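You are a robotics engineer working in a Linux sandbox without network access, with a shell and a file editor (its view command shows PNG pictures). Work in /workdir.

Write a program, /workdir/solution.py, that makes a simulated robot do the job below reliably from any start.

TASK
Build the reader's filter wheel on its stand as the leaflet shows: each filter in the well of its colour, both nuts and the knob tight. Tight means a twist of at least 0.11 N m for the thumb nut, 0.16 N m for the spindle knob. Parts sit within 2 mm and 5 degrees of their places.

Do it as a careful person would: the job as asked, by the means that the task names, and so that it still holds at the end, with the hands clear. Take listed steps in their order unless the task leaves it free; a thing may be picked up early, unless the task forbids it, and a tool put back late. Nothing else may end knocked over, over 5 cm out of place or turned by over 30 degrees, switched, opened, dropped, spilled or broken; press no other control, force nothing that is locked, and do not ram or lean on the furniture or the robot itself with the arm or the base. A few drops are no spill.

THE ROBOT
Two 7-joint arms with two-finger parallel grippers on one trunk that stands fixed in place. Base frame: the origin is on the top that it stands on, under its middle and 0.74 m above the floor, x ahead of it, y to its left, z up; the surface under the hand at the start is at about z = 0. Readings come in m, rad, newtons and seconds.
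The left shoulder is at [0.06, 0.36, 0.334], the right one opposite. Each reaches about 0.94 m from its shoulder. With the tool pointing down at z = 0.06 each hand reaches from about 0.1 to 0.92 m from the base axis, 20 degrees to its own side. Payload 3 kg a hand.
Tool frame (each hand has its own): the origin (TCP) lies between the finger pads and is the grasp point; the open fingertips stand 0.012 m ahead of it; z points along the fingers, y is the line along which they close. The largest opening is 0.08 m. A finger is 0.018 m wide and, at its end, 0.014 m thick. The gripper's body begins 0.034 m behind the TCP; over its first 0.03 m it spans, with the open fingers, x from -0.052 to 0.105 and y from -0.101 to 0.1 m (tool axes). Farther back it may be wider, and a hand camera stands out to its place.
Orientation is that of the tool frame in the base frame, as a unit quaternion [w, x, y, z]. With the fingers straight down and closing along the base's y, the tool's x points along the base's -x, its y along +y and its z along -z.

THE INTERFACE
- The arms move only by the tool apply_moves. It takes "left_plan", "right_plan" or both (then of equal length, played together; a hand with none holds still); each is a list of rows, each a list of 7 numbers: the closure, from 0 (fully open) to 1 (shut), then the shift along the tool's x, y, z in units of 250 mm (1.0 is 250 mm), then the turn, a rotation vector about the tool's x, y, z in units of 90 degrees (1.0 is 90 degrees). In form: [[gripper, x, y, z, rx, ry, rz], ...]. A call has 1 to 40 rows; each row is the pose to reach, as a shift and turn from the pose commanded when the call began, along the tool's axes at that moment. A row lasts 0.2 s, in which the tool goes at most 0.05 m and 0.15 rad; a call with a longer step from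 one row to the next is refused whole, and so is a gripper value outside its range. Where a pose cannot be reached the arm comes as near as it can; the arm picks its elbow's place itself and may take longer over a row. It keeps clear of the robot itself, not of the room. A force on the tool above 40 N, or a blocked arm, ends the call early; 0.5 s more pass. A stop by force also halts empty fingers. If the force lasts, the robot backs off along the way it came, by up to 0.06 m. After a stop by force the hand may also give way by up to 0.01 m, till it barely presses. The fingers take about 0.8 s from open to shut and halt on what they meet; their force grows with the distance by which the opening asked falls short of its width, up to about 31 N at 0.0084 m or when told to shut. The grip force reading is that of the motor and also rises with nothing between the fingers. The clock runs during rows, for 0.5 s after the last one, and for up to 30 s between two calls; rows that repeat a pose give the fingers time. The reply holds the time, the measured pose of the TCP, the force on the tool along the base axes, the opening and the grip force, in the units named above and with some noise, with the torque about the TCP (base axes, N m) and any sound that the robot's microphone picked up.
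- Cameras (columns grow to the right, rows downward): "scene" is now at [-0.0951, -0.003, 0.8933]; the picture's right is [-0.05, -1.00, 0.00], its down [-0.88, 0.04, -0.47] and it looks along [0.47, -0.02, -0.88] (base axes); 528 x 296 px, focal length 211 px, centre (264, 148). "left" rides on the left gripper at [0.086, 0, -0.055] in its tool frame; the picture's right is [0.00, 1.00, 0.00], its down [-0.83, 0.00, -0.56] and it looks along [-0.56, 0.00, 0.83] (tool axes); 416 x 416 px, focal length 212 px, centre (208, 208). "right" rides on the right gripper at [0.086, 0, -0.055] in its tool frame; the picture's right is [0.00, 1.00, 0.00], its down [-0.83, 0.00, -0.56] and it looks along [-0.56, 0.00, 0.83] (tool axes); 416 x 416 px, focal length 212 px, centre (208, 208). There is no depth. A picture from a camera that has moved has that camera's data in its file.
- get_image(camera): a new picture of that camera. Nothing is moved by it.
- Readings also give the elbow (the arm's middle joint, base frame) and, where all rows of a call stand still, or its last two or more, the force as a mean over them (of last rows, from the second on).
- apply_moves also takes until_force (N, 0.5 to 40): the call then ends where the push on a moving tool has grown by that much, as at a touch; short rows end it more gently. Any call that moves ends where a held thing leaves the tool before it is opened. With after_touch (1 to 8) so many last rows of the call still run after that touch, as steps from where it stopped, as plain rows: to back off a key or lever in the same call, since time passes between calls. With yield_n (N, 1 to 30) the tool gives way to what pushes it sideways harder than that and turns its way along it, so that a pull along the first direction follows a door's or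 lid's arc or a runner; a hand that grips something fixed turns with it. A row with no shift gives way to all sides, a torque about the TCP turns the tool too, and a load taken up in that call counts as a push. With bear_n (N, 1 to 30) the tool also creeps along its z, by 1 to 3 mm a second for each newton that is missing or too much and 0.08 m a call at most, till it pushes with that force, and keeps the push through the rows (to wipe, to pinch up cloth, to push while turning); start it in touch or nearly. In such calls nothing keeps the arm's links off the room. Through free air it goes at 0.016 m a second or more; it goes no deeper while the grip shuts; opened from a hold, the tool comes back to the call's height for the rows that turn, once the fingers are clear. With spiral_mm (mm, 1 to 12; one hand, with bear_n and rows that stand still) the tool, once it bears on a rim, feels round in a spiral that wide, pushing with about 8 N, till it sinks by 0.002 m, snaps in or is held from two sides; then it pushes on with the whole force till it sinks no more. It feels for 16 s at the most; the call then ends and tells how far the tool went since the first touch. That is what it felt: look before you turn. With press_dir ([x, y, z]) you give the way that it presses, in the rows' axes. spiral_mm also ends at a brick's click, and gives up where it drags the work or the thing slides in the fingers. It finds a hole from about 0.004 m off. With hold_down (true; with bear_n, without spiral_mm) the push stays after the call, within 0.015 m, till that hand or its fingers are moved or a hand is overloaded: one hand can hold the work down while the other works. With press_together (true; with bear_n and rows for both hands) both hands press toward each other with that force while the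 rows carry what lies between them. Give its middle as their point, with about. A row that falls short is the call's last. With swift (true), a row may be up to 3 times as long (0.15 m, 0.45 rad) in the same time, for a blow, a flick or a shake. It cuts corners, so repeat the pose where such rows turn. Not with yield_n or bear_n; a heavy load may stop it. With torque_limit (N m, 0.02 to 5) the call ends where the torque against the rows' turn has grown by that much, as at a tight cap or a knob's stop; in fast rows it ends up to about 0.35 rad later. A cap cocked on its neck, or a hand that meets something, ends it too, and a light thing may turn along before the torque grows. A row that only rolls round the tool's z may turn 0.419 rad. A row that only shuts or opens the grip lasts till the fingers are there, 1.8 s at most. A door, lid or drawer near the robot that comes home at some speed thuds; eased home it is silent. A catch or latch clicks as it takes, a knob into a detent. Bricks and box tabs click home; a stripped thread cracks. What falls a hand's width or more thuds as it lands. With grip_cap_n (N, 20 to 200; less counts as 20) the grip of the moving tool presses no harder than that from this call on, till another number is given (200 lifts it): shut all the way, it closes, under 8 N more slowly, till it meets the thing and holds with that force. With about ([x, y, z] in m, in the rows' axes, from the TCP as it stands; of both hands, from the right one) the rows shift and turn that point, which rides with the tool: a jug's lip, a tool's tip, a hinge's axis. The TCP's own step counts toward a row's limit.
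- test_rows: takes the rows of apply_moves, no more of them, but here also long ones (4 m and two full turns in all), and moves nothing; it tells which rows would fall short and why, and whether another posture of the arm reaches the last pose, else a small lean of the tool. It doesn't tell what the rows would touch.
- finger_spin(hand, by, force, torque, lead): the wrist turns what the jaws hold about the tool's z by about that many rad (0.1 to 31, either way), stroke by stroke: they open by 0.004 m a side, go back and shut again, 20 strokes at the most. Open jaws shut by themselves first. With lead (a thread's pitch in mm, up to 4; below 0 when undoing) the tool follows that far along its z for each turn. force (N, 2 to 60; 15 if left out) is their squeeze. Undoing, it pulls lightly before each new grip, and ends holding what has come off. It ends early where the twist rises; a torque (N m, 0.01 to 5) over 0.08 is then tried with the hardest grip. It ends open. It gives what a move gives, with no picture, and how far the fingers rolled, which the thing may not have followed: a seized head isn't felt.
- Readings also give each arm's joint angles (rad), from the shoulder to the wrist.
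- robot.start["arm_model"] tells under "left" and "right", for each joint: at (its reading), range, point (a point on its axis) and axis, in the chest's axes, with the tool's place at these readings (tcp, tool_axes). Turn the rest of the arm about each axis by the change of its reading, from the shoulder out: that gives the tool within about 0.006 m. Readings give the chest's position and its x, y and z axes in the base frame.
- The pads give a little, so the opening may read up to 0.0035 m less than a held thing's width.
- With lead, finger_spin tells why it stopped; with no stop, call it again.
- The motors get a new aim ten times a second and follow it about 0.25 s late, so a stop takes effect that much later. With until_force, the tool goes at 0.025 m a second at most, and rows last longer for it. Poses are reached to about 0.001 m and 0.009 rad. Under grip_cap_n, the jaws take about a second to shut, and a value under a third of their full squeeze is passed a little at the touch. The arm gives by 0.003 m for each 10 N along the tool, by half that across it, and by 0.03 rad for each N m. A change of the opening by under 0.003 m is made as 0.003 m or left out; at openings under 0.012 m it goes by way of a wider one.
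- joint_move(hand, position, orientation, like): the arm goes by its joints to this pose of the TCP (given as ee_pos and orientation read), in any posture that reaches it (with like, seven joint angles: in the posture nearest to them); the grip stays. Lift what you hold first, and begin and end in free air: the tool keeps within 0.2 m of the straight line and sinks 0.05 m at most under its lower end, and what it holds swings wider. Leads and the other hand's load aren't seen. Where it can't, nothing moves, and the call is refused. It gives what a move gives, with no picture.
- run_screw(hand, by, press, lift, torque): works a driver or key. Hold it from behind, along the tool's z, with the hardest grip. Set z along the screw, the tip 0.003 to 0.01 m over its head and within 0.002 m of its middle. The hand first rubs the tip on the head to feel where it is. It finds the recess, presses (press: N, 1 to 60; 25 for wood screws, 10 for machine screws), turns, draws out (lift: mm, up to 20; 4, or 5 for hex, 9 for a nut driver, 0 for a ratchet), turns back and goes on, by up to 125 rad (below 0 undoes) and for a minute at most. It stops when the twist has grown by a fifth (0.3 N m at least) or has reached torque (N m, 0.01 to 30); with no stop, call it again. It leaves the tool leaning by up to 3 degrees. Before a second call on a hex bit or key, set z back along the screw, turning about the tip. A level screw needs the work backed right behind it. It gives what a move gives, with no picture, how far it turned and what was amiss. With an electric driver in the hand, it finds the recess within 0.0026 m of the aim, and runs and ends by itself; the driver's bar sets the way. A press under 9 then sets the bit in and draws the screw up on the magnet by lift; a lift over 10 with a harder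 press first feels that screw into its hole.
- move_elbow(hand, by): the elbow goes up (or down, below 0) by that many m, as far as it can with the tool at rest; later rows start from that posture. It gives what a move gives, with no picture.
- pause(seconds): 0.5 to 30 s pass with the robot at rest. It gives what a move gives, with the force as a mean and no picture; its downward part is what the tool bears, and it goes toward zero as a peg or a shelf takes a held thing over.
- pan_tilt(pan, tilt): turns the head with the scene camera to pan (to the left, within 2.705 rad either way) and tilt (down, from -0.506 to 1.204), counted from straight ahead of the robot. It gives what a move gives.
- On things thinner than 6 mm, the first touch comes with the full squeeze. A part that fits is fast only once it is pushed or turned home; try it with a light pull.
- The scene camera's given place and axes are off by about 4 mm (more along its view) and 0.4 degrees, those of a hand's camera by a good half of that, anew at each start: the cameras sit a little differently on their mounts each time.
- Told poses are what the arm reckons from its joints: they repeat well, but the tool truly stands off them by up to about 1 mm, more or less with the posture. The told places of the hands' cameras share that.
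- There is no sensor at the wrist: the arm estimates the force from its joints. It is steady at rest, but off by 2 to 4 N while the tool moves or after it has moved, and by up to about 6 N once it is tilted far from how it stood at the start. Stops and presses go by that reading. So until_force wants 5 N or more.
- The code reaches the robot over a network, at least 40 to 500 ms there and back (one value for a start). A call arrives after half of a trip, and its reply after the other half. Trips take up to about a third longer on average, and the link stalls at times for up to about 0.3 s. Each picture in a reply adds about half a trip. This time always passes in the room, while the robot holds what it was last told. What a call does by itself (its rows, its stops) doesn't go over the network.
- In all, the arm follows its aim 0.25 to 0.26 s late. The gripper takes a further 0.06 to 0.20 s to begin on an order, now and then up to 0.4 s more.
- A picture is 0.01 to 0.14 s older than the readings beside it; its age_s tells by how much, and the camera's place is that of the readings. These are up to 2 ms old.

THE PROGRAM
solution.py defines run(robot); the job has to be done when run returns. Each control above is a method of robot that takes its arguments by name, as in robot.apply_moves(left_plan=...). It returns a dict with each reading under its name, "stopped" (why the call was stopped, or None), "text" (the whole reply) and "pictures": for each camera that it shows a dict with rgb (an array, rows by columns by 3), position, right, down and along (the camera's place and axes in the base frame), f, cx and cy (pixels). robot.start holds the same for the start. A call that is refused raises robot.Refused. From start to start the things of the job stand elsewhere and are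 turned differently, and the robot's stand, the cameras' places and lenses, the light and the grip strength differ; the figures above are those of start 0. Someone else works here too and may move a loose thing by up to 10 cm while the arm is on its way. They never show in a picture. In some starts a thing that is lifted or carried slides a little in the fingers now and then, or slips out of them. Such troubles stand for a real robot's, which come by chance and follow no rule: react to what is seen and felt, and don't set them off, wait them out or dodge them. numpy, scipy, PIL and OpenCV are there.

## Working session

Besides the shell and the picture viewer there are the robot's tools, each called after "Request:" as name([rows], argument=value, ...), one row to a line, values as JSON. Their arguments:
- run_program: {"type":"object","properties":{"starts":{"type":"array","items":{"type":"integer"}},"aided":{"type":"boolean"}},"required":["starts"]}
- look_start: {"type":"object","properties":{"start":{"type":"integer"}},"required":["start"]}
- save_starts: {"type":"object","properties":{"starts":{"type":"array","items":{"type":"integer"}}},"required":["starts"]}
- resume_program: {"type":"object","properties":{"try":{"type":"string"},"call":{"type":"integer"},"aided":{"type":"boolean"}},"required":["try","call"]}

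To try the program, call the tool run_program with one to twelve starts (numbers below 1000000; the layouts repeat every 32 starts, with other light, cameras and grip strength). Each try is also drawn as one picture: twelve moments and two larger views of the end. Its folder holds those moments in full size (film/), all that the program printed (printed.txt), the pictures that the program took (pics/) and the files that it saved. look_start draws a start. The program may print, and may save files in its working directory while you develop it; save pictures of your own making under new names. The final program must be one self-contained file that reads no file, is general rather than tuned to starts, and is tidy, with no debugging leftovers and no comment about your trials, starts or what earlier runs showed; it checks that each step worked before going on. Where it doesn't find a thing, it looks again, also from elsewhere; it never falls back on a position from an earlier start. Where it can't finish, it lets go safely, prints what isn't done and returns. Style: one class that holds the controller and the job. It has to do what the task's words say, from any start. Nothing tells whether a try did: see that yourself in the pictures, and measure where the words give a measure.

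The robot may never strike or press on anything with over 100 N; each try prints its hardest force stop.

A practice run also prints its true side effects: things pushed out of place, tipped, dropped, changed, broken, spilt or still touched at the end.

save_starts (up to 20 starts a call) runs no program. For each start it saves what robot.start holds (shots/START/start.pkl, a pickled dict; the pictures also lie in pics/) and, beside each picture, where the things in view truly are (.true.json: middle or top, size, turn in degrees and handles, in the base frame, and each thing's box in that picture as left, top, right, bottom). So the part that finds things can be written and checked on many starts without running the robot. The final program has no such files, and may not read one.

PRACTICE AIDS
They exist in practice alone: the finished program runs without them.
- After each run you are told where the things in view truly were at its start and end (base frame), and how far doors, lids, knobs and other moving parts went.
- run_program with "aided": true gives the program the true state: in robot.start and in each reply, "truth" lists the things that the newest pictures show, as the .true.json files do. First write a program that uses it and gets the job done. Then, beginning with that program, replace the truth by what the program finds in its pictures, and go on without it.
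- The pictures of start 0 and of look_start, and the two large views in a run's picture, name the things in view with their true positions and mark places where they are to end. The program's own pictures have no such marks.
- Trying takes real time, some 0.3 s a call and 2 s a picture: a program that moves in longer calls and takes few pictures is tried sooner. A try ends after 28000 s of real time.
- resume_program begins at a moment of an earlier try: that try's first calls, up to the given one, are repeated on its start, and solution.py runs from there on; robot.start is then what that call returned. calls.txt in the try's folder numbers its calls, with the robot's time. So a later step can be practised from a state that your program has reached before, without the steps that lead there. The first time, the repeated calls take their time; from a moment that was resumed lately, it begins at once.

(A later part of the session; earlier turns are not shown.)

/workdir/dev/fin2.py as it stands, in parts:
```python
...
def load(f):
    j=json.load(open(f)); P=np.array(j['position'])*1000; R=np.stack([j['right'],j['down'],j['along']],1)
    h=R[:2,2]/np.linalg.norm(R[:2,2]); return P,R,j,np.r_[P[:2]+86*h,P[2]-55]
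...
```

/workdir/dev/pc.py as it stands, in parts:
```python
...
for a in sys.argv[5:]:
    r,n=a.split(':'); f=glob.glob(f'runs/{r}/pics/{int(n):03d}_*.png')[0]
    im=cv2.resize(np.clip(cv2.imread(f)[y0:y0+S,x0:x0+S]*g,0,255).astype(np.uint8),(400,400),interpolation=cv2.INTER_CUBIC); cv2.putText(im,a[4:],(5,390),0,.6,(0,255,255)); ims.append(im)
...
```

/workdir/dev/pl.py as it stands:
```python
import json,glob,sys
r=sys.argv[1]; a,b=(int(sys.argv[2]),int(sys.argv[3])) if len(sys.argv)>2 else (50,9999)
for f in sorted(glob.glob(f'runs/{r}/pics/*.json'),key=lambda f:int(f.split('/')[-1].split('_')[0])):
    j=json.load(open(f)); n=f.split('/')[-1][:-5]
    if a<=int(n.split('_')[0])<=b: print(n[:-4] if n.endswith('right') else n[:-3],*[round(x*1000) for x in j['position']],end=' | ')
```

Request:
run_program(starts=[74,75,76,77,78,79,49,50,51,52,53,54])

```text
start 74: the program ran to its end; ended at 2297 s after 882 calls; force stops 3, the hardest at 50 N; side effects: none; picture: runs/035_start74/film.png
truly, at the start (base frame, m): filter wheel middle [0.242, 0.275, 0.017], turned 133.0 degrees; optical filter middle [0.146, -0.273, 0.007], turned -155.0 degrees; optical filter middle [0.163, 0.079, 0.007], turned 94.0 degrees; optical filter middle [0.232, -0.045, 0.007], turned 131.0 degrees; optical filter middle [0.35, -0.363, 0.007], turned -106.0 degrees; optical filter middle [0.406, -0.143, 0.007], turned 32.0 degrees; optical filter middle [0.169, -0.021, 0.007], turned 54.0 degrees; optical filter middle [0.375, 0.169, 0.007], turned -152.0 degrees; optical filter middle [0.495, 0.118, 0.007], turned 163.0 degrees; retaining plate middle [0.498, 0.404, 0.008], turned -68.0 degrees; drive pulley middle [0.479, -0.03, 0.007], turned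 16.0 degrees; thumb nut middle [0.455, -0.096, 0.007], turned 66.0 degrees; spindle knob middle [0.13, -0.107, 0.01], turned -106.0 degrees; leaflet middle [0.634, 0.045, 0.133], turned -90.0 degrees
truly, at the end (base frame, m): filter wheel middle [0.33, 0.045, 0.045], turned -91.0 degrees; optical filter middle [0.283, 0.065, 0.038], turned -142.0 degrees; optical filter middle [0.311, 0.093, 0.038], turned -19.0 degrees; optical filter middle [0.351, 0.093, 0.038], turned 62.0 degrees; optical filter middle [0.379, 0.064, 0.038], turned -83.0 degrees; optical filter middle [0.378, 0.024, 0.038], turned 174.0 degrees; optical filter middle [0.349, -0.003, 0.038], turned 15.0 degrees; optical filter middle [0.282, 0.026, 0.038], turned 54.0 degrees; retaining plate middle [0.33, 0.045, 0.053], turned -91.0 degrees; drive pulley middle [0.33, 0.045, 0.069], turned 46.0 degrees; thumb nut middle [0.33, -0.018, 0.055], turned 80.0 degrees; thumb nut middle [0.331, 0.108, 0.055], turned -99.0 degrees; spindle knob middle [0.33, 0.045, 0.086], turned 32.0 degrees; filter holder middle [0.305, -0.18, 0.004], turned -90.0 degrees
teal filter: it has to be taken again with an upright hand; trying again.
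blue filter: it slipped out of the fingers; trying again.
blue filter: the fingers did not get it; trying again.
blue filter: the fingers did not get it; trying again.
blue filter: it is not where it was; trying again.
blue filter: something is in the way; trying again.
blue filter: the blue filter is nowhere to be seen; trying again.
blue filter: it slipped out of the fingers; trying again.
blue filter: from nearby it is another part; trying again.
blue filter: the blue filter is nowhere to be seen; trying again.
blue filter: it is not where it was; trying again.
blue filter: it lay askew and has to be laid flat first; trying again.
white filter: it has to be taken again with an upright hand; trying again.
The filter wheel is built.

start 75: the program ran to its end; ended at 794 s after 415 calls; force stops 0; side effects: none; picture: runs/035_start75/film.png
truly, at the start (base frame, m): filter wheel middle [0.356, 0.25, 0.017], turned 90.0 degrees; optical filter middle [0.126, 0.035, 0.007], turned -54.0 degrees; optical filter middle [0.311, -0.374, 0.007], turned -23.0 degrees; optical filter middle [0.114, -0.067, 0.007], turned 120.0 degrees; optical filter middle [0.131, -0.189, 0.007], turned -47.0 degrees; optical filter middle [0.206, 0.033, 0.007], turned -12.0 degrees; retaining plate middle [0.413, 0.439, 0.008], turned 102.0 degrees; drive pulley middle [0.568, -0.198, 0.007], turned -150.0 degrees; spindle knob middle [0.41, -0.356, 0.01], turned -16.0 degrees; leaflet middle [0.595, 0.077, 0.133], turned -84.0 degrees; filter holder middle [0.305, -0.18, 0.004], turned -90.0 degrees
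truly, at the end (base frame, m): filter wheel middle [0.33, 0.045, 0.045], turned -91.0 degrees; optical filter middle [0.378, 0.064, 0.038], turned -175.0 degrees; optical filter middle [0.378, 0.024, 0.038], turned -82.0 degrees; optical filter middle [0.349, -0.004, 0.038], turned -26.0 degrees; optical filter middle [0.309, -0.003, 0.038], turned -48.0 degrees; retaining plate middle [0.33, 0.045, 0.053], turned -91.0 degrees; drive pulley middle [0.33, 0.045, 0.069], turned -136.0 degrees; thumb nut middle [0.329, -0.018, 0.055], turned 108.0 degrees; spindle knob middle [0.33, 0.045, 0.086], turned 61.0 degrees; filter holder middle [0.305, -0.18, 0.004], turned -90.0 degrees; leaflet middle [0.595, 0.077, 0.133], turned -84.0 degrees
violet filter: it has to be taken again with an upright hand; trying again.
retaining plate: it is not where it was; trying again.
thumb nut 2: it slipped out of the fingers; trying again.
The filter wheel is built.

start 76: the program ran to its end; ended at 712 s after 370 calls; force stops 0; side effects: none; picture: runs/035_start76/film.png
truly, at the start (base frame, m): filter wheel middle [0.277, 0.279, 0.017], turned 79.0 degrees; optical filter middle [0.417, -0.281, 0.007], turned -17.0 degrees; optical filter middle [0.451, -0.14, 0.007], turned -45.0 degrees; optical filter middle [0.405, -0.338, 0.007], turned 0.0 degrees; optical filter middle [0.158, -0.122, 0.007], turned -82.0 degrees; optical filter middle [0.192, 0.035, 0.007], turned 91.0 degrees; optical filter middle [0.399, -0.179, 0.007], turned -178.0 degrees; optical filter middle [0.134, -0.233, 0.007], turned 136.0 degrees; optical filter middle [0.394, -0.233, 0.007], turned -141.0 degrees; retaining plate middle [0.487, 0.393, 0.008], turned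 -130.0 degrees; drive pulley middle [0.465, 0.057, 0.007], turned -26.0 degrees; thumb nut middle [0.495, -0.003, 0.007], turned 30.0 degrees; spindle knob middle [0.511, -0.214, 0.01], turned -62.0 degrees; leaflet middle [0.634, 0.045, 0.133], turned -90.0 degrees
truly, at the end (base frame, m): filter wheel middle [0.33, 0.045, 0.045], turned -91.0 degrees; optical filter middle [0.283, 0.065, 0.038], turned 4.0 degrees; optical filter middle [0.311, 0.093, 0.038], turned -39.0 degrees; optical filter middle [0.351, 0.092, 0.038], turned 67.0 degrees; optical filter middle [0.379, 0.064, 0.038], turned -75.0 degrees; optical filter middle [0.378, 0.024, 0.038], turned 157.0 degrees; optical filter middle [0.349, -0.004, 0.038], turned -157.0 degrees; optical filter middle [0.31, -0.003, 0.038], turned -127.0 degrees; optical filter middle [0.282, 0.026, 0.038], turned -120.0 degrees; retaining plate middle [0.33, 0.045, 0.053], turned 89.0 degrees; drive pulley middle [0.33, 0.045, 0.069], turned -116.0 degrees; thumb nut middle [0.331, 0.108, 0.055], turned -2.0 degrees; thumb nut middle [0.329, -0.018, 0.055], turned 94.0 degrees; spindle knob middle [0.33, 0.045, 0.086], turned -14.0 degrees; filter holder middle [0.305, -0.18, 0.004], turned -90.0 degrees
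orange filter: it has to be taken again with an upright hand; trying again.
The filter wheel is built.

start 77: the program ran to its end; ended at 682 s after 369 calls; force stops 0; side effects: none; picture: runs/035_start77/film.png
truly, at the start (base frame, m): filter wheel middle [0.315, 0.145, 0.017], turned -90.0 degrees; optical filter middle [0.499, -0.198, 0.007], turned -42.0 degrees; optical filter middle [0.437, 0.041, 0.007], turned -57.0 degrees; optical filter middle [0.448, -0.238, 0.007], turned -59.0 degrees; optical filter middle [0.401, -0.31, 0.007], turned 123.0 degrees; optical filter middle [0.515, -0.303, 0.007], turned 172.0 degrees; optical filter middle [0.496, -0.026, 0.007], turned -14.0 degrees; optical filter middle [0.19, -0.2, 0.007], turned 0.0 degrees; optical filter middle [0.146, -0.04, 0.007], turned 63.0 degrees; retaining plate middle [0.378, 0.369, 0.008], turned 141.0 degrees; thumb nut middle [0.385, -0.21, 0.007], turned 127.0 degrees; thumb nut middle [0.453, -0.107, 0.007], turned -20.0 degrees; spindle knob middle [0.463, -0.338, 0.01], turned 79.0 degrees; leaflet middle [0.634, -0.055, 0.133], turned -90.0 degrees; filter holder middle [0.305, -0.28, 0.004], turned -90.0 degrees
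truly, at the end (base frame, m): filter wheel middle [0.33, -0.055, 0.045], turned -91.0 degrees; optical filter middle [0.283, -0.035, 0.038], turned -34.0 degrees; optical filter middle [0.311, -0.007, 0.038], turned -95.0 degrees; optical filter middle [0.351, -0.008, 0.038], turned -37.0 degrees; optical filter middle [0.379, -0.036, 0.038], turned 144.0 degrees; optical filter middle [0.378, -0.076, 0.038], turned -153.0 degrees; optical filter middle [0.349, -0.104, 0.038], turned -22.0 degrees; optical filter middle [0.309, -0.103, 0.038], turned 68.0 degrees; optical filter middle [0.282, -0.074, 0.038], turned 84.0 degrees; retaining plate middle [0.33, -0.055, 0.053], turned -91.0 degrees; drive pulley middle [0.33, -0.055, 0.069], turned -95.0 degrees; thumb nut middle [0.329, -0.118, 0.055], turned 140.0 degrees; thumb nut middle [0.331, 0.008, 0.055], turned -19.0 degrees; spindle knob middle [0.33, -0.055, 0.086], turned -174.0 degrees; filter holder middle [0.305, -0.28, 0.004], turned -90.0 degrees
drive pulley: it has to be taken again with an upright hand; trying again.
The filter wheel is built.

start 78: the program ran to its end; ended at 754 s after 405 calls; force stops 0; side effects: none; picture: runs/035_start78/film.png
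truly, at the start (base frame, m): filter wheel middle [0.157, 0.205, 0.017], turned -157.0 degrees; optical filter middle [0.132, 0.033, 0.007], turned 44.0 degrees; optical filter middle [0.466, -0.313, 0.007], turned -17.0 degrees; optical filter middle [0.164, -0.173, 0.007], turned 171.0 degrees; optical filter middle [0.437, -0.081, 0.007], turned 6.0 degrees; optical filter middle [0.559, -0.354, 0.007], turned -158.0 degrees; optical filter middle [0.188, 0.069, 0.007], turned 68.0 degrees; optical filter middle [0.527, -0.214, 0.007], turned -159.0 degrees; optical filter middle [0.437, -0.267, 0.007], turned -91.0 degrees; retaining plate middle [0.317, 0.438, 0.008], turned 173.0 degrees; drive pulley middle [0.08, -0.05, 0.007], turned 103.0 degrees; thumb nut middle [0.387, -0.115, 0.007], turned 170.0 degrees; spindle knob middle [0.465, -0.204, 0.01], turned -174.0 degrees; leaflet middle [0.591, 0.093, 0.133], turned -91.0 degrees; filter holder middle [0.305, -0.18, 0.004], turned -90.0 degrees
truly, at the end (base frame, m): filter wheel middle [0.33, 0.045, 0.045], turned -91.0 degrees; optical filter middle [0.282, 0.066, 0.038], turned -85.0 degrees; optical filter middle [0.311, 0.093, 0.038], turned 4.0 degrees; optical filter middle [0.351, 0.092, 0.038], turned -138.0 degrees; optical filter middle [0.378, 0.063, 0.038], turned 13.0 degrees; optical filter middle [0.377, 0.024, 0.038], turned -31.0 degrees; optical filter middle [0.349, -0.004, 0.038], turned 59.0 degrees; optical filter middle [0.309, -0.003, 0.038], turned -93.0 degrees; optical filter middle [0.282, 0.026, 0.038], turned -69.0 degrees; retaining plate middle [0.33, 0.045, 0.053], turned 89.0 degrees; drive pulley middle [0.33, 0.045, 0.069], turned -138.0 degrees; thumb nut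 middle [0.329, -0.018, 0.055], turned -176.0 degrees; thumb nut middle [0.331, 0.108, 0.055], turned 126.0 degrees; spindle knob middle [0.33, 0.045, 0.086], turned -174.0 degrees; leaflet middle [0.591, 0.093, 0.133], turned -91.0 degrees; filter holder middle [0.305, -0.18, 0.004], turned -90.0 degrees
retaining plate: it has to be taken again with an upright hand; trying again.
thumb nut 2: it has to be taken again with an upright hand; trying again.
drive pulley: it has to be taken again with an upright hand; trying again.
The filter wheel is built.

start 79: the program ran to its end; ended at 774 s after 430 calls; force stops 0; side effects: none; picture: runs/035_start79/film.png
truly, at the start (base frame, m): filter wheel middle [0.264, 0.213, 0.017], turned 42.0 degrees; optical filter middle [0.335, -0.484, 0.007], turned 95.0 degrees; optical filter middle [0.5, -0.31, 0.007], turned 127.0 degrees; optical filter middle [0.485, -0.079, 0.007], turned -135.0 degrees; optical filter middle [0.454, -0.001, 0.007], turned -93.0 degrees; optical filter middle [0.362, -0.41, 0.007], turned 21.0 degrees; optical filter middle [0.45, -0.174, 0.007], turned 167.0 degrees; retaining plate middle [0.622, 0.299, 0.008], turned -155.0 degrees; drive pulley middle [0.127, -0.196, 0.007], turned -177.0 degrees; thumb nut middle [0.396, -0.513, 0.007], turned -29.0 degrees; thumb nut middle [0.443, -0.282, 0.007], turned -12.0 degrees; spindle knob middle [0.467, -0.229, 0.01], turned -7.0 degrees; leaflet middle [0.634, -0.055, 0.133], turned -90.0 degrees; filter holder middle [0.305, -0.28, 0.004], turned -90.0 degrees
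truly, at the end (base frame, m): filter wheel middle [0.33, -0.055, 0.045], turned -90.0 degrees; optical filter middle [0.283, -0.035, 0.038], turned -109.0 degrees; optical filter middle [0.311, -0.007, 0.038], turned 133.0 degrees; optical filter middle [0.35, -0.007, 0.038], turned 31.0 degrees; optical filter middle [0.378, -0.036, 0.038], turned 53.0 degrees; optical filter middle [0.378, -0.075, 0.038], turned -83.0 degrees; optical filter middle [0.35, -0.103, 0.038], turned -115.0 degrees; optical filter middle [0.31, -0.103, 0.038], turned -1.0 degrees; optical filter middle [0.282, -0.075, 0.038], turned -110.0 degrees; retaining plate middle [0.33, -0.055, 0.053], turned 90.0 degrees; drive pulley middle [0.33, -0.055, 0.069], turned 107.0 degrees; thumb nut middle [0.33, -0.118, 0.055], turned 0.0 degrees; thumb nut middle [0.331, 0.008, 0.055], turned 31.0 degrees; spindle knob middle [0.33, -0.055, 0.086], turned -37.0 degrees; filter holder middle [0.305, -0.28, 0.004], turned -90.0 degrees
teal filter: it is not where it was; trying again.
blue filter: it has to be taken again with an upright hand; trying again.
white filter: it has to be taken again with an upright hand; trying again.
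orange filter: it has to be taken again with an upright hand; trying again.
drive pulley: it has to be taken again with an upright hand; trying again.
The filter wheel is built.

start 49: the program ran to its end; ended at 806 s after 434 calls; force stops 0; side effects: none; picture: runs/035_start49/film.png
truly, at the start (base frame, m): filter wheel middle [0.405, 0.135, 0.017], turned -17.0 degrees; optical filter middle [0.488, -0.235, 0.007], turned 51.0 degrees; optical filter middle [0.205, -0.268, 0.007], turned 124.0 degrees; optical filter middle [0.486, -0.183, 0.007], turned 28.0 degrees; optical filter middle [0.215, 0.04, 0.007], turned -160.0 degrees; retaining plate middle [0.338, 0.367, 0.008], turned -152.0 degrees; drive pulley middle [0.581, -0.401, 0.007], turned -19.0 degrees; thumb nut middle [0.506, -0.023, 0.007], turned 21.0 degrees; spindle knob middle [0.46, -0.329, 0.01], turned -39.0 degrees; leaflet middle [0.634, -0.055, 0.133], turned -90.0 degrees
truly, at the end (base frame, m): filter wheel middle [0.33, -0.055, 0.045], turned -90.0 degrees; optical filter middle [0.283, -0.035, 0.038], turned -96.0 degrees; optical filter middle [0.311, -0.007, 0.038], turned 38.0 degrees; optical filter middle [0.35, -0.007, 0.038], turned 118.0 degrees; optical filter middle [0.379, -0.036, 0.038], turned 157.0 degrees; optical filter middle [0.378, -0.076, 0.038], turned 41.0 degrees; optical filter middle [0.35, -0.103, 0.038], turned 116.0 degrees; optical filter middle [0.31, -0.103, 0.038], turned 20.0 degrees; optical filter middle [0.282, -0.075, 0.038], turned -122.0 degrees; retaining plate middle [0.33, -0.055, 0.053], turned 90.0 degrees; drive pulley middle [0.33, -0.055, 0.069], turned 41.0 degrees; thumb nut middle [0.33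, -0.118, 0.055], turned 34.0 degrees; thumb nut middle [0.33, 0.008, 0.055], turned 35.0 degrees; spindle knob middle [0.33, -0.055, 0.086], turned 9.0 degrees; filter holder middle [0.305, -0.28, 0.004], turned -90.0 degrees
wheel: it slipped out of the fingers; trying again.
violet filter: it has to be taken again with an upright hand; trying again.
green filter: it has to be taken again with an upright hand; trying again.
retaining plate: it has to be taken again with an upright hand; trying again.
The filter wheel is built.

start 50: the program ran to its end; ended at 828 s after 427 calls; force stops 0; side effects: none; picture: runs/035_start50/film.png
truly, at the start (base frame, m): filter wheel middle [0.434, 0.12, 0.017], turned -86.0 degrees; optical filter middle [0.226, 0.051, 0.007], turned -59.0 degrees; optical filter middle [0.505, -0.464, 0.007], turned 172.0 degrees; optical filter middle [0.442, -0.136, 0.007], turned 125.0 degrees; optical filter middle [0.443, -0.245, 0.007], turned 18.0 degrees; optical filter middle [0.464, -0.022, 0.007], turned 79.0 degrees; optical filter middle [0.47, -0.413, 0.007], turned -140.0 degrees; optical filter middle [0.616, -0.287, 0.007], turned -98.0 degrees; retaining plate middle [0.364, 0.321, 0.008], turned -99.0 degrees; drive pulley middle [0.351, -0.438, 0.007], turned 61.0 degrees; spindle knob middle [0.475, -0.19, 0.01], turned -109.0 degrees; leaflet middle [0.629, -0.015, 0.133], turned -89.0 degrees; filter holder middle [0.305, -0.28, 0.004], turned -90.0 degrees
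truly, at the end (base frame, m): filter wheel middle [0.33, -0.055, 0.045], turned -91.0 degrees; optical filter middle [0.283, -0.035, 0.038], turned -97.0 degrees; optical filter middle [0.311, -0.007, 0.038], turned 179.0 degrees; optical filter middle [0.351, -0.008, 0.038], turned 149.0 degrees; optical filter middle [0.379, -0.036, 0.038], turned 54.0 degrees; optical filter middle [0.378, -0.076, 0.038], turned 121.0 degrees; optical filter middle [0.35, -0.104, 0.038], turned 100.0 degrees; optical filter middle [0.31, -0.103, 0.038], turned -133.0 degrees; optical filter middle [0.282, -0.075, 0.038], turned -91.0 degrees; retaining plate middle [0.33, -0.055, 0.053], turned -90.0 degrees; drive pulley middle [0.33, -0.055, 0.069], turned -105.0 degrees; thumb nut middle [0.33, -0.118, 0.055], turned -13.0 degrees; thumb nut middle [0.331, 0.008, 0.055], turned -135.0 degrees; spindle knob middle [0.33, -0.055, 0.086], turned -33.0 degrees; filter holder middle [0.305, -0.28, 0.004], turned -90.0 degrees
red filter: it has to be taken again with an upright hand; trying again.
green filter: it has to be taken again with an upright hand; trying again.
retaining plate: it has to be taken again with an upright hand; trying again.
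thumb nut 2: it has to be taken again with an upright hand; trying again.
drive pulley: it has to be taken again with an upright hand; trying again.
The filter wheel is built.

start 51: the program ran to its end; ended at 736 s after 391 calls; force stops 0; side effects: none; picture: runs/035_start51/film.png
truly, at the start (base frame, m): filter wheel middle [0.213, 0.203, 0.017], turned 110.0 degrees; optical filter middle [0.468, -0.091, 0.007], turned 44.0 degrees; optical filter middle [0.46, -0.316, 0.007], turned 68.0 degrees; optical filter middle [0.36, 0.236, 0.007], turned -123.0 degrees; retaining plate middle [0.4, 0.414, 0.008], turned -45.0 degrees; drive pulley middle [0.496, -0.158, 0.007], turned 171.0 degrees; thumb nut middle [0.455, 0.071, 0.007], turned -152.0 degrees; spindle knob middle [0.465, -0.006, 0.01], turned -37.0 degrees; leaflet middle [0.634, 0.045, 0.133], turned -90.0 degrees; filter holder middle [0.305, -0.18, 0.004], turned -90.0 degrees
truly, at the end (base frame, m): filter wheel middle [0.33, 0.045, 0.045], turned -91.0 degrees; optical filter middle [0.283, 0.065, 0.038], turned 66.0 degrees; optical filter middle [0.311, 0.093, 0.038], turned 153.0 degrees; optical filter middle [0.351, 0.092, 0.038], turned 33.0 degrees; optical filter middle [0.379, 0.064, 0.038], turned 87.0 degrees; optical filter middle [0.378, 0.024, 0.038], turned -166.0 degrees; optical filter middle [0.349, -0.004, 0.038], turned 65.0 degrees; optical filter middle [0.31, -0.003, 0.038], turned -73.0 degrees; retaining plate middle [0.33, 0.045, 0.053], turned -91.0 degrees; drive pulley middle [0.33, 0.045, 0.069], turned 139.0 degrees; thumb nut middle [0.331, 0.108, 0.055], turned 178.0 degrees; thumb nut middle [0.329, -0.018, 0.055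], turned -170.0 degrees; spindle knob middle [0.33, 0.045, 0.086], turned -66.0 degrees; filter holder middle [0.305, -0.18, 0.004], turned -90.0 degrees
violet filter: it has to be taken again with an upright hand; trying again.
The filter wheel is built.

start 52: the program ran to its end; ended at 875 s after 378 calls; force stops 0; side effects: none; picture: runs/035_start52/film.png
truly, at the start (base frame, m): filter wheel middle [0.202, 0.167, 0.017], turned -172.0 degrees; optical filter middle [0.459, -0.045, 0.007], turned -61.0 degrees; optical filter middle [0.111, -0.19, 0.007], turned 60.0 degrees; optical filter middle [0.607, -0.297, 0.007], turned -114.0 degrees; optical filter middle [0.454, 0.032, 0.007], turned -71.0 degrees; optical filter middle [0.555, -0.307, 0.007], turned 149.0 degrees; optical filter middle [0.181, -0.046, 0.007], turned 132.0 degrees; optical filter middle [0.469, -0.364, 0.007], turned 168.0 degrees; optical filter middle [0.485, 0.127, 0.007], turned 27.0 degrees; retaining plate middle [0.24, 0.396, 0.008], turned -22.0 degrees; drive pulley middle [0.48, -0.168, 0.007], turned 96.0 degrees; thumb nut middle [0.398, -0.252, 0.007], turned -102.0 degrees; thumb nut middle [0.403, -0.158, 0.007], turned 42.0 degrees; spindle knob middle [0.47, -0.464, 0.01], turned 79.0 degrees; leaflet middle [0.634, -0.005, 0.133], turned -90.0 degrees; filter holder middle [0.305, -0.23, 0.004], turned -90.0 degrees
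truly, at the end (base frame, m): filter wheel middle [0.33, -0.005, 0.045], turned -90.0 degrees; optical filter middle [0.283, 0.015, 0.038], turned -24.0 degrees; optical filter middle [0.311, 0.043, 0.038], turned 67.0 degrees; optical filter middle [0.35, 0.043, 0.038], turned 17.0 degrees; optical filter middle [0.378, 0.015, 0.038], turned -80.0 degrees; optical filter middle [0.378, -0.025, 0.038], turned 156.0 degrees; optical filter middle [0.35, -0.053, 0.038], turned 138.0 degrees; optical filter middle [0.31, -0.053, 0.038], turned -139.0 degrees; optical filter middle [0.282, -0.025, 0.038], turned 49.0 degrees; retaining plate middle [0.33, -0.005, 0.053], turned -90.0 degrees; drive pulley middle [0.33, -0.005, 0.069], turned 140.0 degrees; thumb nut middle [0.33, 0.058, 0.055], turned -102.0 degrees; thumb nut middle [0.33, -0.068, 0.055], turned 56.0 degrees; spindle knob middle [0.33, -0.005, 0.086], turned 135.0 degrees; filter holder middle [0.305, -0.23, 0.004], turned -90.0 degrees
violet filter: it has to be taken again with an upright hand; trying again.
retaining plate: it has to be taken again with an upright hand; trying again.
The filter wheel is built.

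start 53: the program ran to its end; ended at 756 s after 399 calls; force stops 0; side effects: none; picture: runs/035_start53/film.png
truly, at the start (base frame, m): filter wheel middle [0.287, 0.198, 0.017], turned -89.0 degrees; optical filter middle [0.269, -0.378, 0.007], turned 54.0 degrees; optical filter middle [0.432, -0.226, 0.007], turned -103.0 degrees; optical filter middle [0.171, -0.098, 0.007], turned -48.0 degrees; optical filter middle [0.157, 0.104, 0.007], turned 147.0 degrees; optical filter middle [0.483, -0.202, 0.007], turned -99.0 degrees; optical filter middle [0.2, -0.262, 0.007], turned 108.0 degrees; optical filter middle [0.468, -0.405, 0.007], turned 31.0 degrees; optical filter middle [0.462, -0.115, 0.007], turned -99.0 degrees; retaining plate middle [0.415, 0.381, 0.008], turned 178.0 degrees; drive pulley middle [0.339, -0.406, 0.007], turned 46.0 degrees; thumb nut middle [0.48, 0.005, 0.007], turned 2.0 degrees; thumb nut middle [0.432, 0.116, 0.007], turned -153.0 degrees; spindle knob middle [0.603, -0.268, 0.01], turned -166.0 degrees; leaflet middle [0.634, -0.005, 0.133], turned -90.0 degrees; filter holder middle [0.305, -0.23, 0.004], turned -90.0 degrees
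truly, at the end (base frame, m): filter wheel middle [0.33, -0.005, 0.045], turned -91.0 degrees; optical filter middle [0.282, 0.015, 0.038], turned -163.0 degrees; optical filter middle [0.311, 0.043, 0.038], turned 8.0 degrees; optical filter middle [0.35, 0.042, 0.038], turned 4.0 degrees; optical filter middle [0.378, 0.014, 0.038], turned 124.0 degrees; optical filter middle [0.378, -0.026, 0.038], turned 133.0 degrees; optical filter middle [0.349, -0.054, 0.038], turned 100.0 degrees; optical filter middle [0.31, -0.053, 0.038], turned 83.0 degrees; retaining plate middle [0.33, -0.005, 0.053], turned 90.0 degrees; drive pulley middle [0.33, -0.005, 0.069], turned 46.0 degrees; thumb nut middle [0.329, -0.068, 0.055], turned -14.0 degrees; thumb nut middle [0.331, 0.058, 0.055], turned -153.0 degrees; spindle knob middle [0.33, -0.005, 0.086], turned 149.0 degrees; filter holder middle [0.305, -0.23, 0.004], turned -90.0 degrees
white filter: it has to be taken again with an upright hand; trying again.
drive pulley: it has to be taken again with an upright hand; trying again.
spindle knob: it has to be taken again with an upright hand; trying again.
The filter wheel is built.

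start 54: the program ran to its end; ended at 781 s after 402 calls; force stops 0; side effects: none; picture: runs/035_start54/film.png
truly, at the start (base frame, m): filter wheel middle [0.427, 0.243, 0.017], turned 177.0 degrees; optical filter middle [0.443, -0.04, 0.007], turned -6.0 degrees; optical filter middle [0.122, -0.167, 0.007], turned 67.0 degrees; optical filter middle [0.322, -0.318, 0.007], turned -148.0 degrees; optical filter middle [0.459, 0.102, 0.007], turned 141.0 degrees; optical filter middle [0.419, -0.287, 0.007], turned 110.0 degrees; optical filter middle [0.299, -0.369, 0.007], turned 7.0 degrees; optical filter middle [0.628, -0.24, 0.007], turned 8.0 degrees; optical filter middle [0.49, -0.109, 0.007], turned 156.0 degrees; retaining plate middle [0.429, 0.509, 0.008], turned -1.0 degrees; drive pulley middle [0.148, -0.077, 0.007], turned 0.0 degrees; thumb nut middle [0.484, -0.003, 0.007], turned 106.0 degrees; spindle knob middle [0.565, -0.237, 0.01], turned -7.0 degrees; leaflet middle [0.628, 0.049, 0.133], turned -89.0 degrees
truly, at the end (base frame, m): filter wheel middle [0.33, 0.045, 0.045], turned -90.0 degrees; optical filter middle [0.282, 0.065, 0.038], turned 0.0 degrees; optical filter middle [0.311, 0.093, 0.038], turned 90.0 degrees; optical filter middle [0.351, 0.093, 0.038], turned -112.0 degrees; optical filter middle [0.378, 0.064, 0.038], turned 148.0 degrees; optical filter middle [0.378, 0.025, 0.038], turned 102.0 degrees; optical filter middle [0.35, -0.003, 0.038], turned 88.0 degrees; optical filter middle [0.31, -0.003, 0.038], turned 152.0 degrees; optical filter middle [0.282, 0.025, 0.038], turned -167.0 degrees; retaining plate middle [0.33, 0.045, 0.053], turned -90.0 degrees; drive pulley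 middle [0.33, 0.045, 0.069], turned 135.0 degrees; thumb nut middle [0.331, 0.108, 0.055], turned 61.0 degrees; thumb nut middle [0.33, -0.018, 0.055], turned 109.0 degrees; spindle knob middle [0.33, 0.045, 0.086], turned -5.0 degrees; filter holder middle [0.305, -0.18, 0.004], turned -90.0 degrees
blue filter: it has to be taken again with an upright hand; trying again.
orange filter: it has to be taken again with an upright hand; trying again.
yellow filter: it has to be taken again with an upright hand; trying again.
The filter wheel is built.
```

```bash
cd /workdir; python3 dev/fin2.py 035; python3 dev/pl.py 035_start74 95 660
```

```text
095_r 506 -361 184 | 098_r 506 -361 98 | 100_r 506 -361 74 | 107_r 457 95 120 | 112_r 456 96 185 | 116_r 305 -4 184 | 118_r 306 -4 98 | 120_r 305 -3 74 | 126_r 430 98 274 | 131_r 276 65 131 | 136_r 310 30 131 | 142_r 426 146 131 | 149_l 392 183 131 | 161_r 276 62 274 | 166_r 270 48 131 | 171_r 346 3 131 | 178_l 422 131 132 | 183_l 346 175 131 | 189_r 366 211 180 | 191_r 376 196 120 | 193_r 382 191 95 | 199_r 387 190 275 | 204_r 274 57 132 | 209_r 307 23 132 | 214_r 424 139 132 | 221_l 308 174 131 | 227_r 345 11 187 | 229_r 347 9 135 | 231_r 346 8 111 | 234_r 347 8 275 | 238_r 350 179 275 | 241_l 423 87 274 | 245_r 422 -86 274 | 251_l 277 45 131 | 257_r 352 -1 130 | 263_r 427 125 132 | 270_l 354 172 131 | 274_l 356 194 178 | 276_l 350 190 274 | 280_r 371 18 274 | 283_l 424 287 274 | 286_l 423 115 275 | 288_l 423 86 274 | 291_r 423 -87 275 | 295_l 295 -20 274 | 298_r 346 -31 274 | 301_r 222 286 274 | 306_l 314 35 103 | 312_r 347 0 133 | 318_r 474 123 76 | 323_r 430 151 133 | 326_r 223 114 274 | 328_r 222 84 274 | 331_r 222 -86 274 | 334_l 506 361 274 | 336_l 335 361 274 | 339_l 423 -114 275 | 342_r 422 -287 274 | 345_l 223 -114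 275 | 349_l 223 -286 274 | 351_l 423 536 275 | 353_l 423 365 274 | 356_r 314 -380 275 | 359_r 506 -401 274 | 361_r 423 -366 274 | 363_r 423 -536 274 | 365_r 423 -536 274 | 367_r 417 -365 274 | 370_r 422 -366 275 | 372_r 423 -536 275 | 374_r 506 -401 274 | 376_r 314 -381 274 | 378_r 422 -115 275 | 381_r 422 -286 274 | 385_r 276 42 132 | 390_r 351 -4 132 | 395_r 426 124 131 | 401_l 394 159 131 | 405_l 356 193 180 | 408_l 355 191 128 | 410_l 356 191 104 | 414_l 365 184 274 | 418_l 275 56 131 | 424_r 390 21 131 | 430_l 426 138 130 | 435_l 350 183 131 | 440_l 308 170 185 | 442_l 308 169 274 | 445_r 393 20 274 | 448_l 423 86 274 | 451_r 422 -86 274 | 453_r 294 -21 274 | 457_l 424 287 274 | 460_r 423 114 274 | 462_r 346 -30 274 | 466_r 281 30 131 | 471_r 356 -14 132 | 477_l 432 114 131 | 484_r 397 146 131 | 488_l 223 86 274 | 490_l 223 -85 274 | 493_r 222 285 274 | 497_r 222 114 275 | 500_l 507 361 275 | 502_l 335 361 274 | 505_r 423 -115 275 | 507_r 422 -286 274 | 511_l 224 -113 275 | 514_l 224 -285 274 | 516_l 423 537 274 | 518_l 424 366 274 | 521_r 315 -380 275 | 523_r 505 -400 275 | 525_r 422 -364 274 | 528_r 423 -536 275 | 530_r 422 -536 275 | 532_r 417 -364 275 | 534_r 423 -365 274 | 536_r 422 -536 274 | 538_r 505 -401 275 | 540_r 314 -381 274 | 542_r 423 -115 274 | 544_r 423 -286 274 | 549_r 280 35 132 | 555_r 355 -9 132 | 560_r 441 77 132 | 565_r 397 151 132 | 569_r 299 160 184 | 572_l 300 162 274 | 577_r 275 55 132 | 582_r 349 11 132 | 587_r 424 137 132 | 594_l 310 172 131 | 599_r 293 161 183 | 601_r 295 162 128 | 603_r 295 161 104 | 617_r 214 179 96 | 622_r 341 104 95 | 627_r 386 180 96 | 632_r 342 255 96 | 636_r 382 158 184 | 638_r 382 158 98 | 641_r 382 157 74 | 647_r 381 11 121 | 652_r 381 11 184 | 655_r 247 57 184 | 657_r 245 55 99 | 659_r 246 55 74 | 
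```

View /workdir/runs/035_start75/film.png

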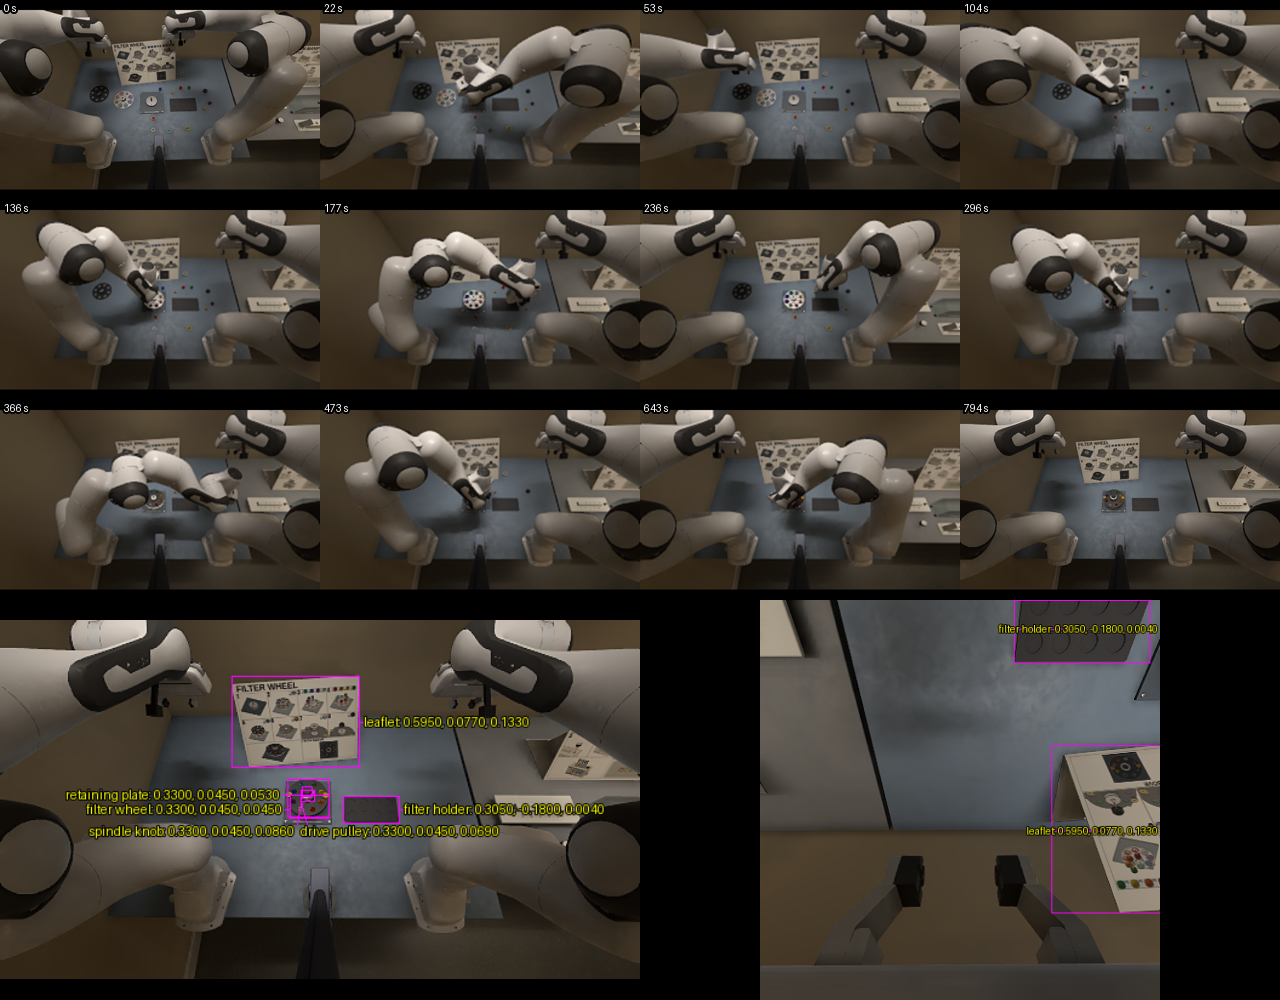

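View /workdir/v/pp.png

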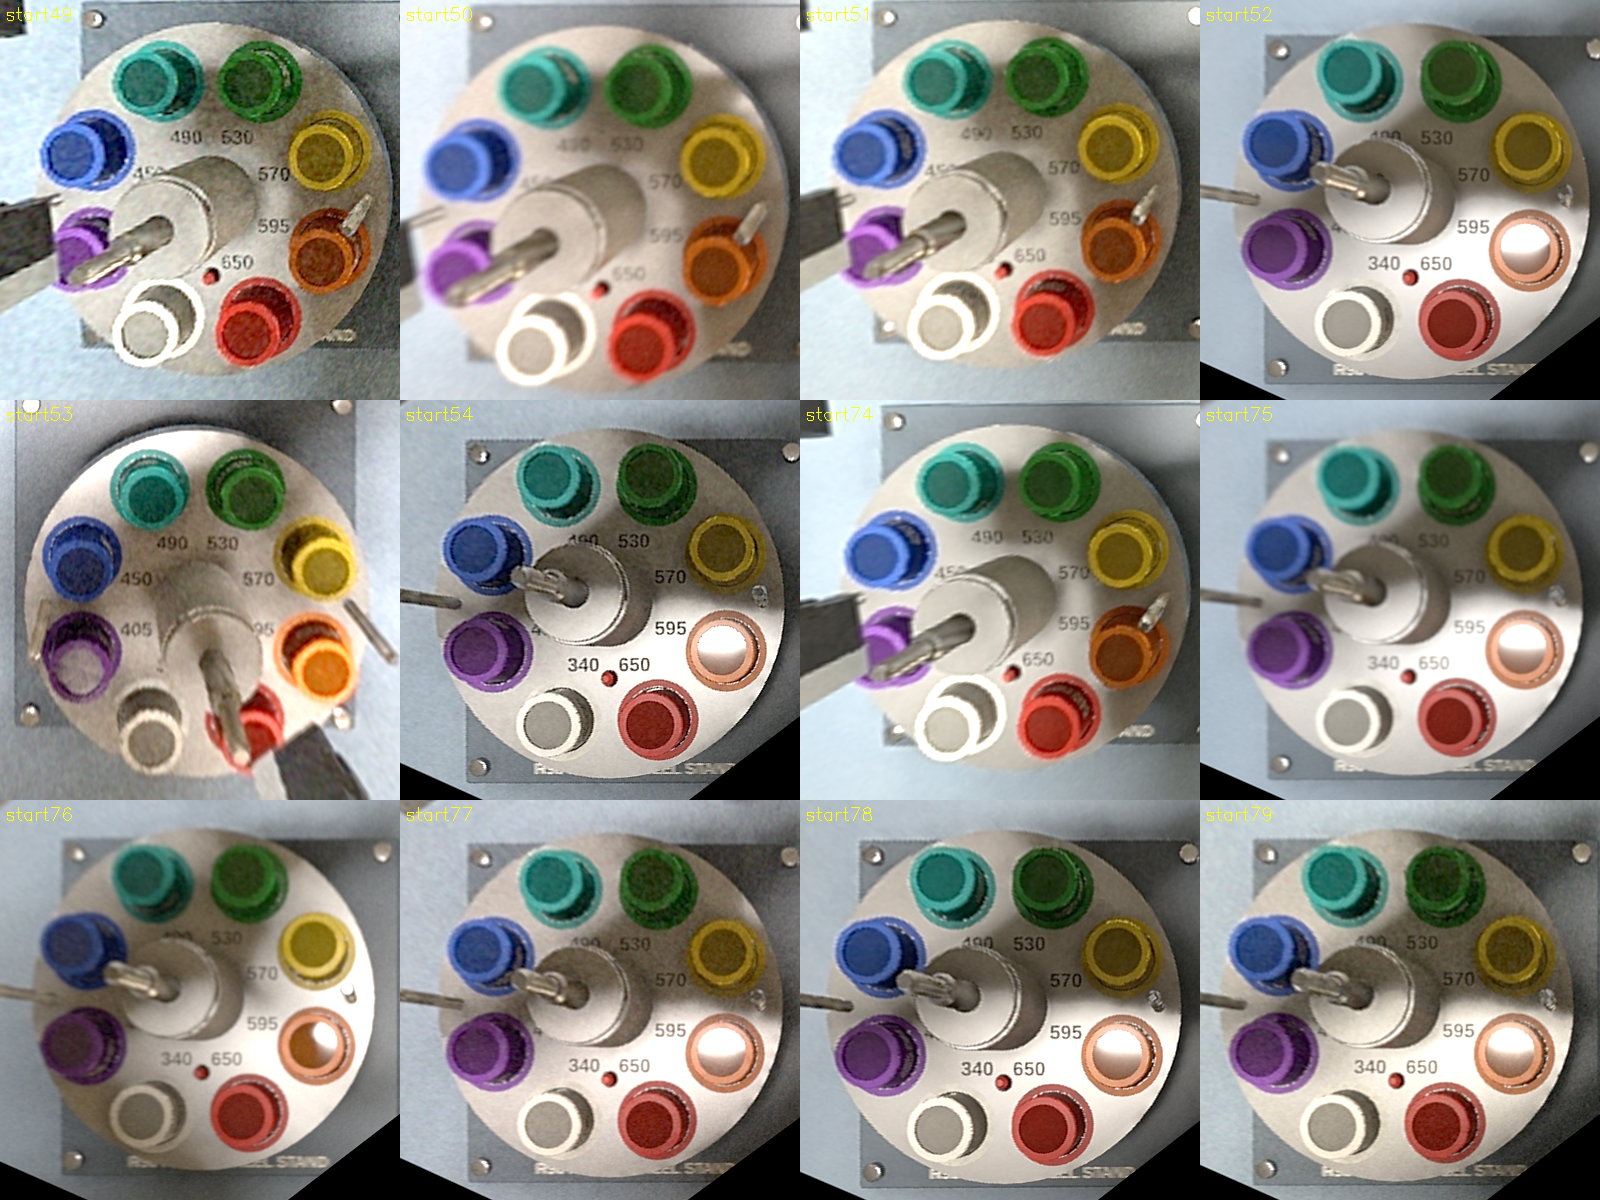

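Request:
save_starts(starts=[74])

```text
shots/74: start.pkl, pics/000_scene.true.json, pics/000_right.true.json, pics/000_left.true.json
```

```bash
cd /workdir && cat > dev/pz.py <<'E'
# crops round a base-frame point: pz.py run x,y,z half n,n,...
import sys,glob,json,cv2,numpy as np
r=sys.argv[1]; X=np.array([float(a) for a in sys.argv[2].split(',')]); half=float(sys.argv[3]); ims=[]
for n in sys.argv[4].split(','):
    f=glob.glob(f'runs/{r}/pics/{int(n):03d}_*.png')[0]; j=json.load(open(f[:-3]+'json'))
    P=np.array(j['position'])*1000; R=np.stack([j['right'],j['down'],j['along']],1); c=(X-P)@R; uv=j['f']*c[:2]/c[2]+(j['cx'],j['cy']); h=j['f']*half/c[2]
    g=np.linspace(-h,h,260); G=(np.stack(np.meshgrid(-g,-g),-1)+uv).astype(np.float32)
    im=cv2.remap(cv2.imread(f).astype(np.float32),G,None,cv2.INTER_CUBIC).clip(0); im=np.clip(255*(im/(np.percentile(im,98)+1))**.8,0,255).astype(np.uint8)
    cv2.putText(im,n,(5,20),0,.6,(0,255,255),2); ims.append(im)
while len(ims)%6: ims.append(ims[0]*0)
cv2.imwrite('v/pp.png',np.vstack([np.hstack(ims[i:i+6]) for i in range(0,len(ims),6)]))
E
python3 dev/pz.py 035_start74 345,95,42 45 126,131,136,142,149,161,166,171,178,183,189,193,199,204,209,214,221,231,234,257,274,385,405,410,414,430,440,549,569,603
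```

```text
(no output)
```

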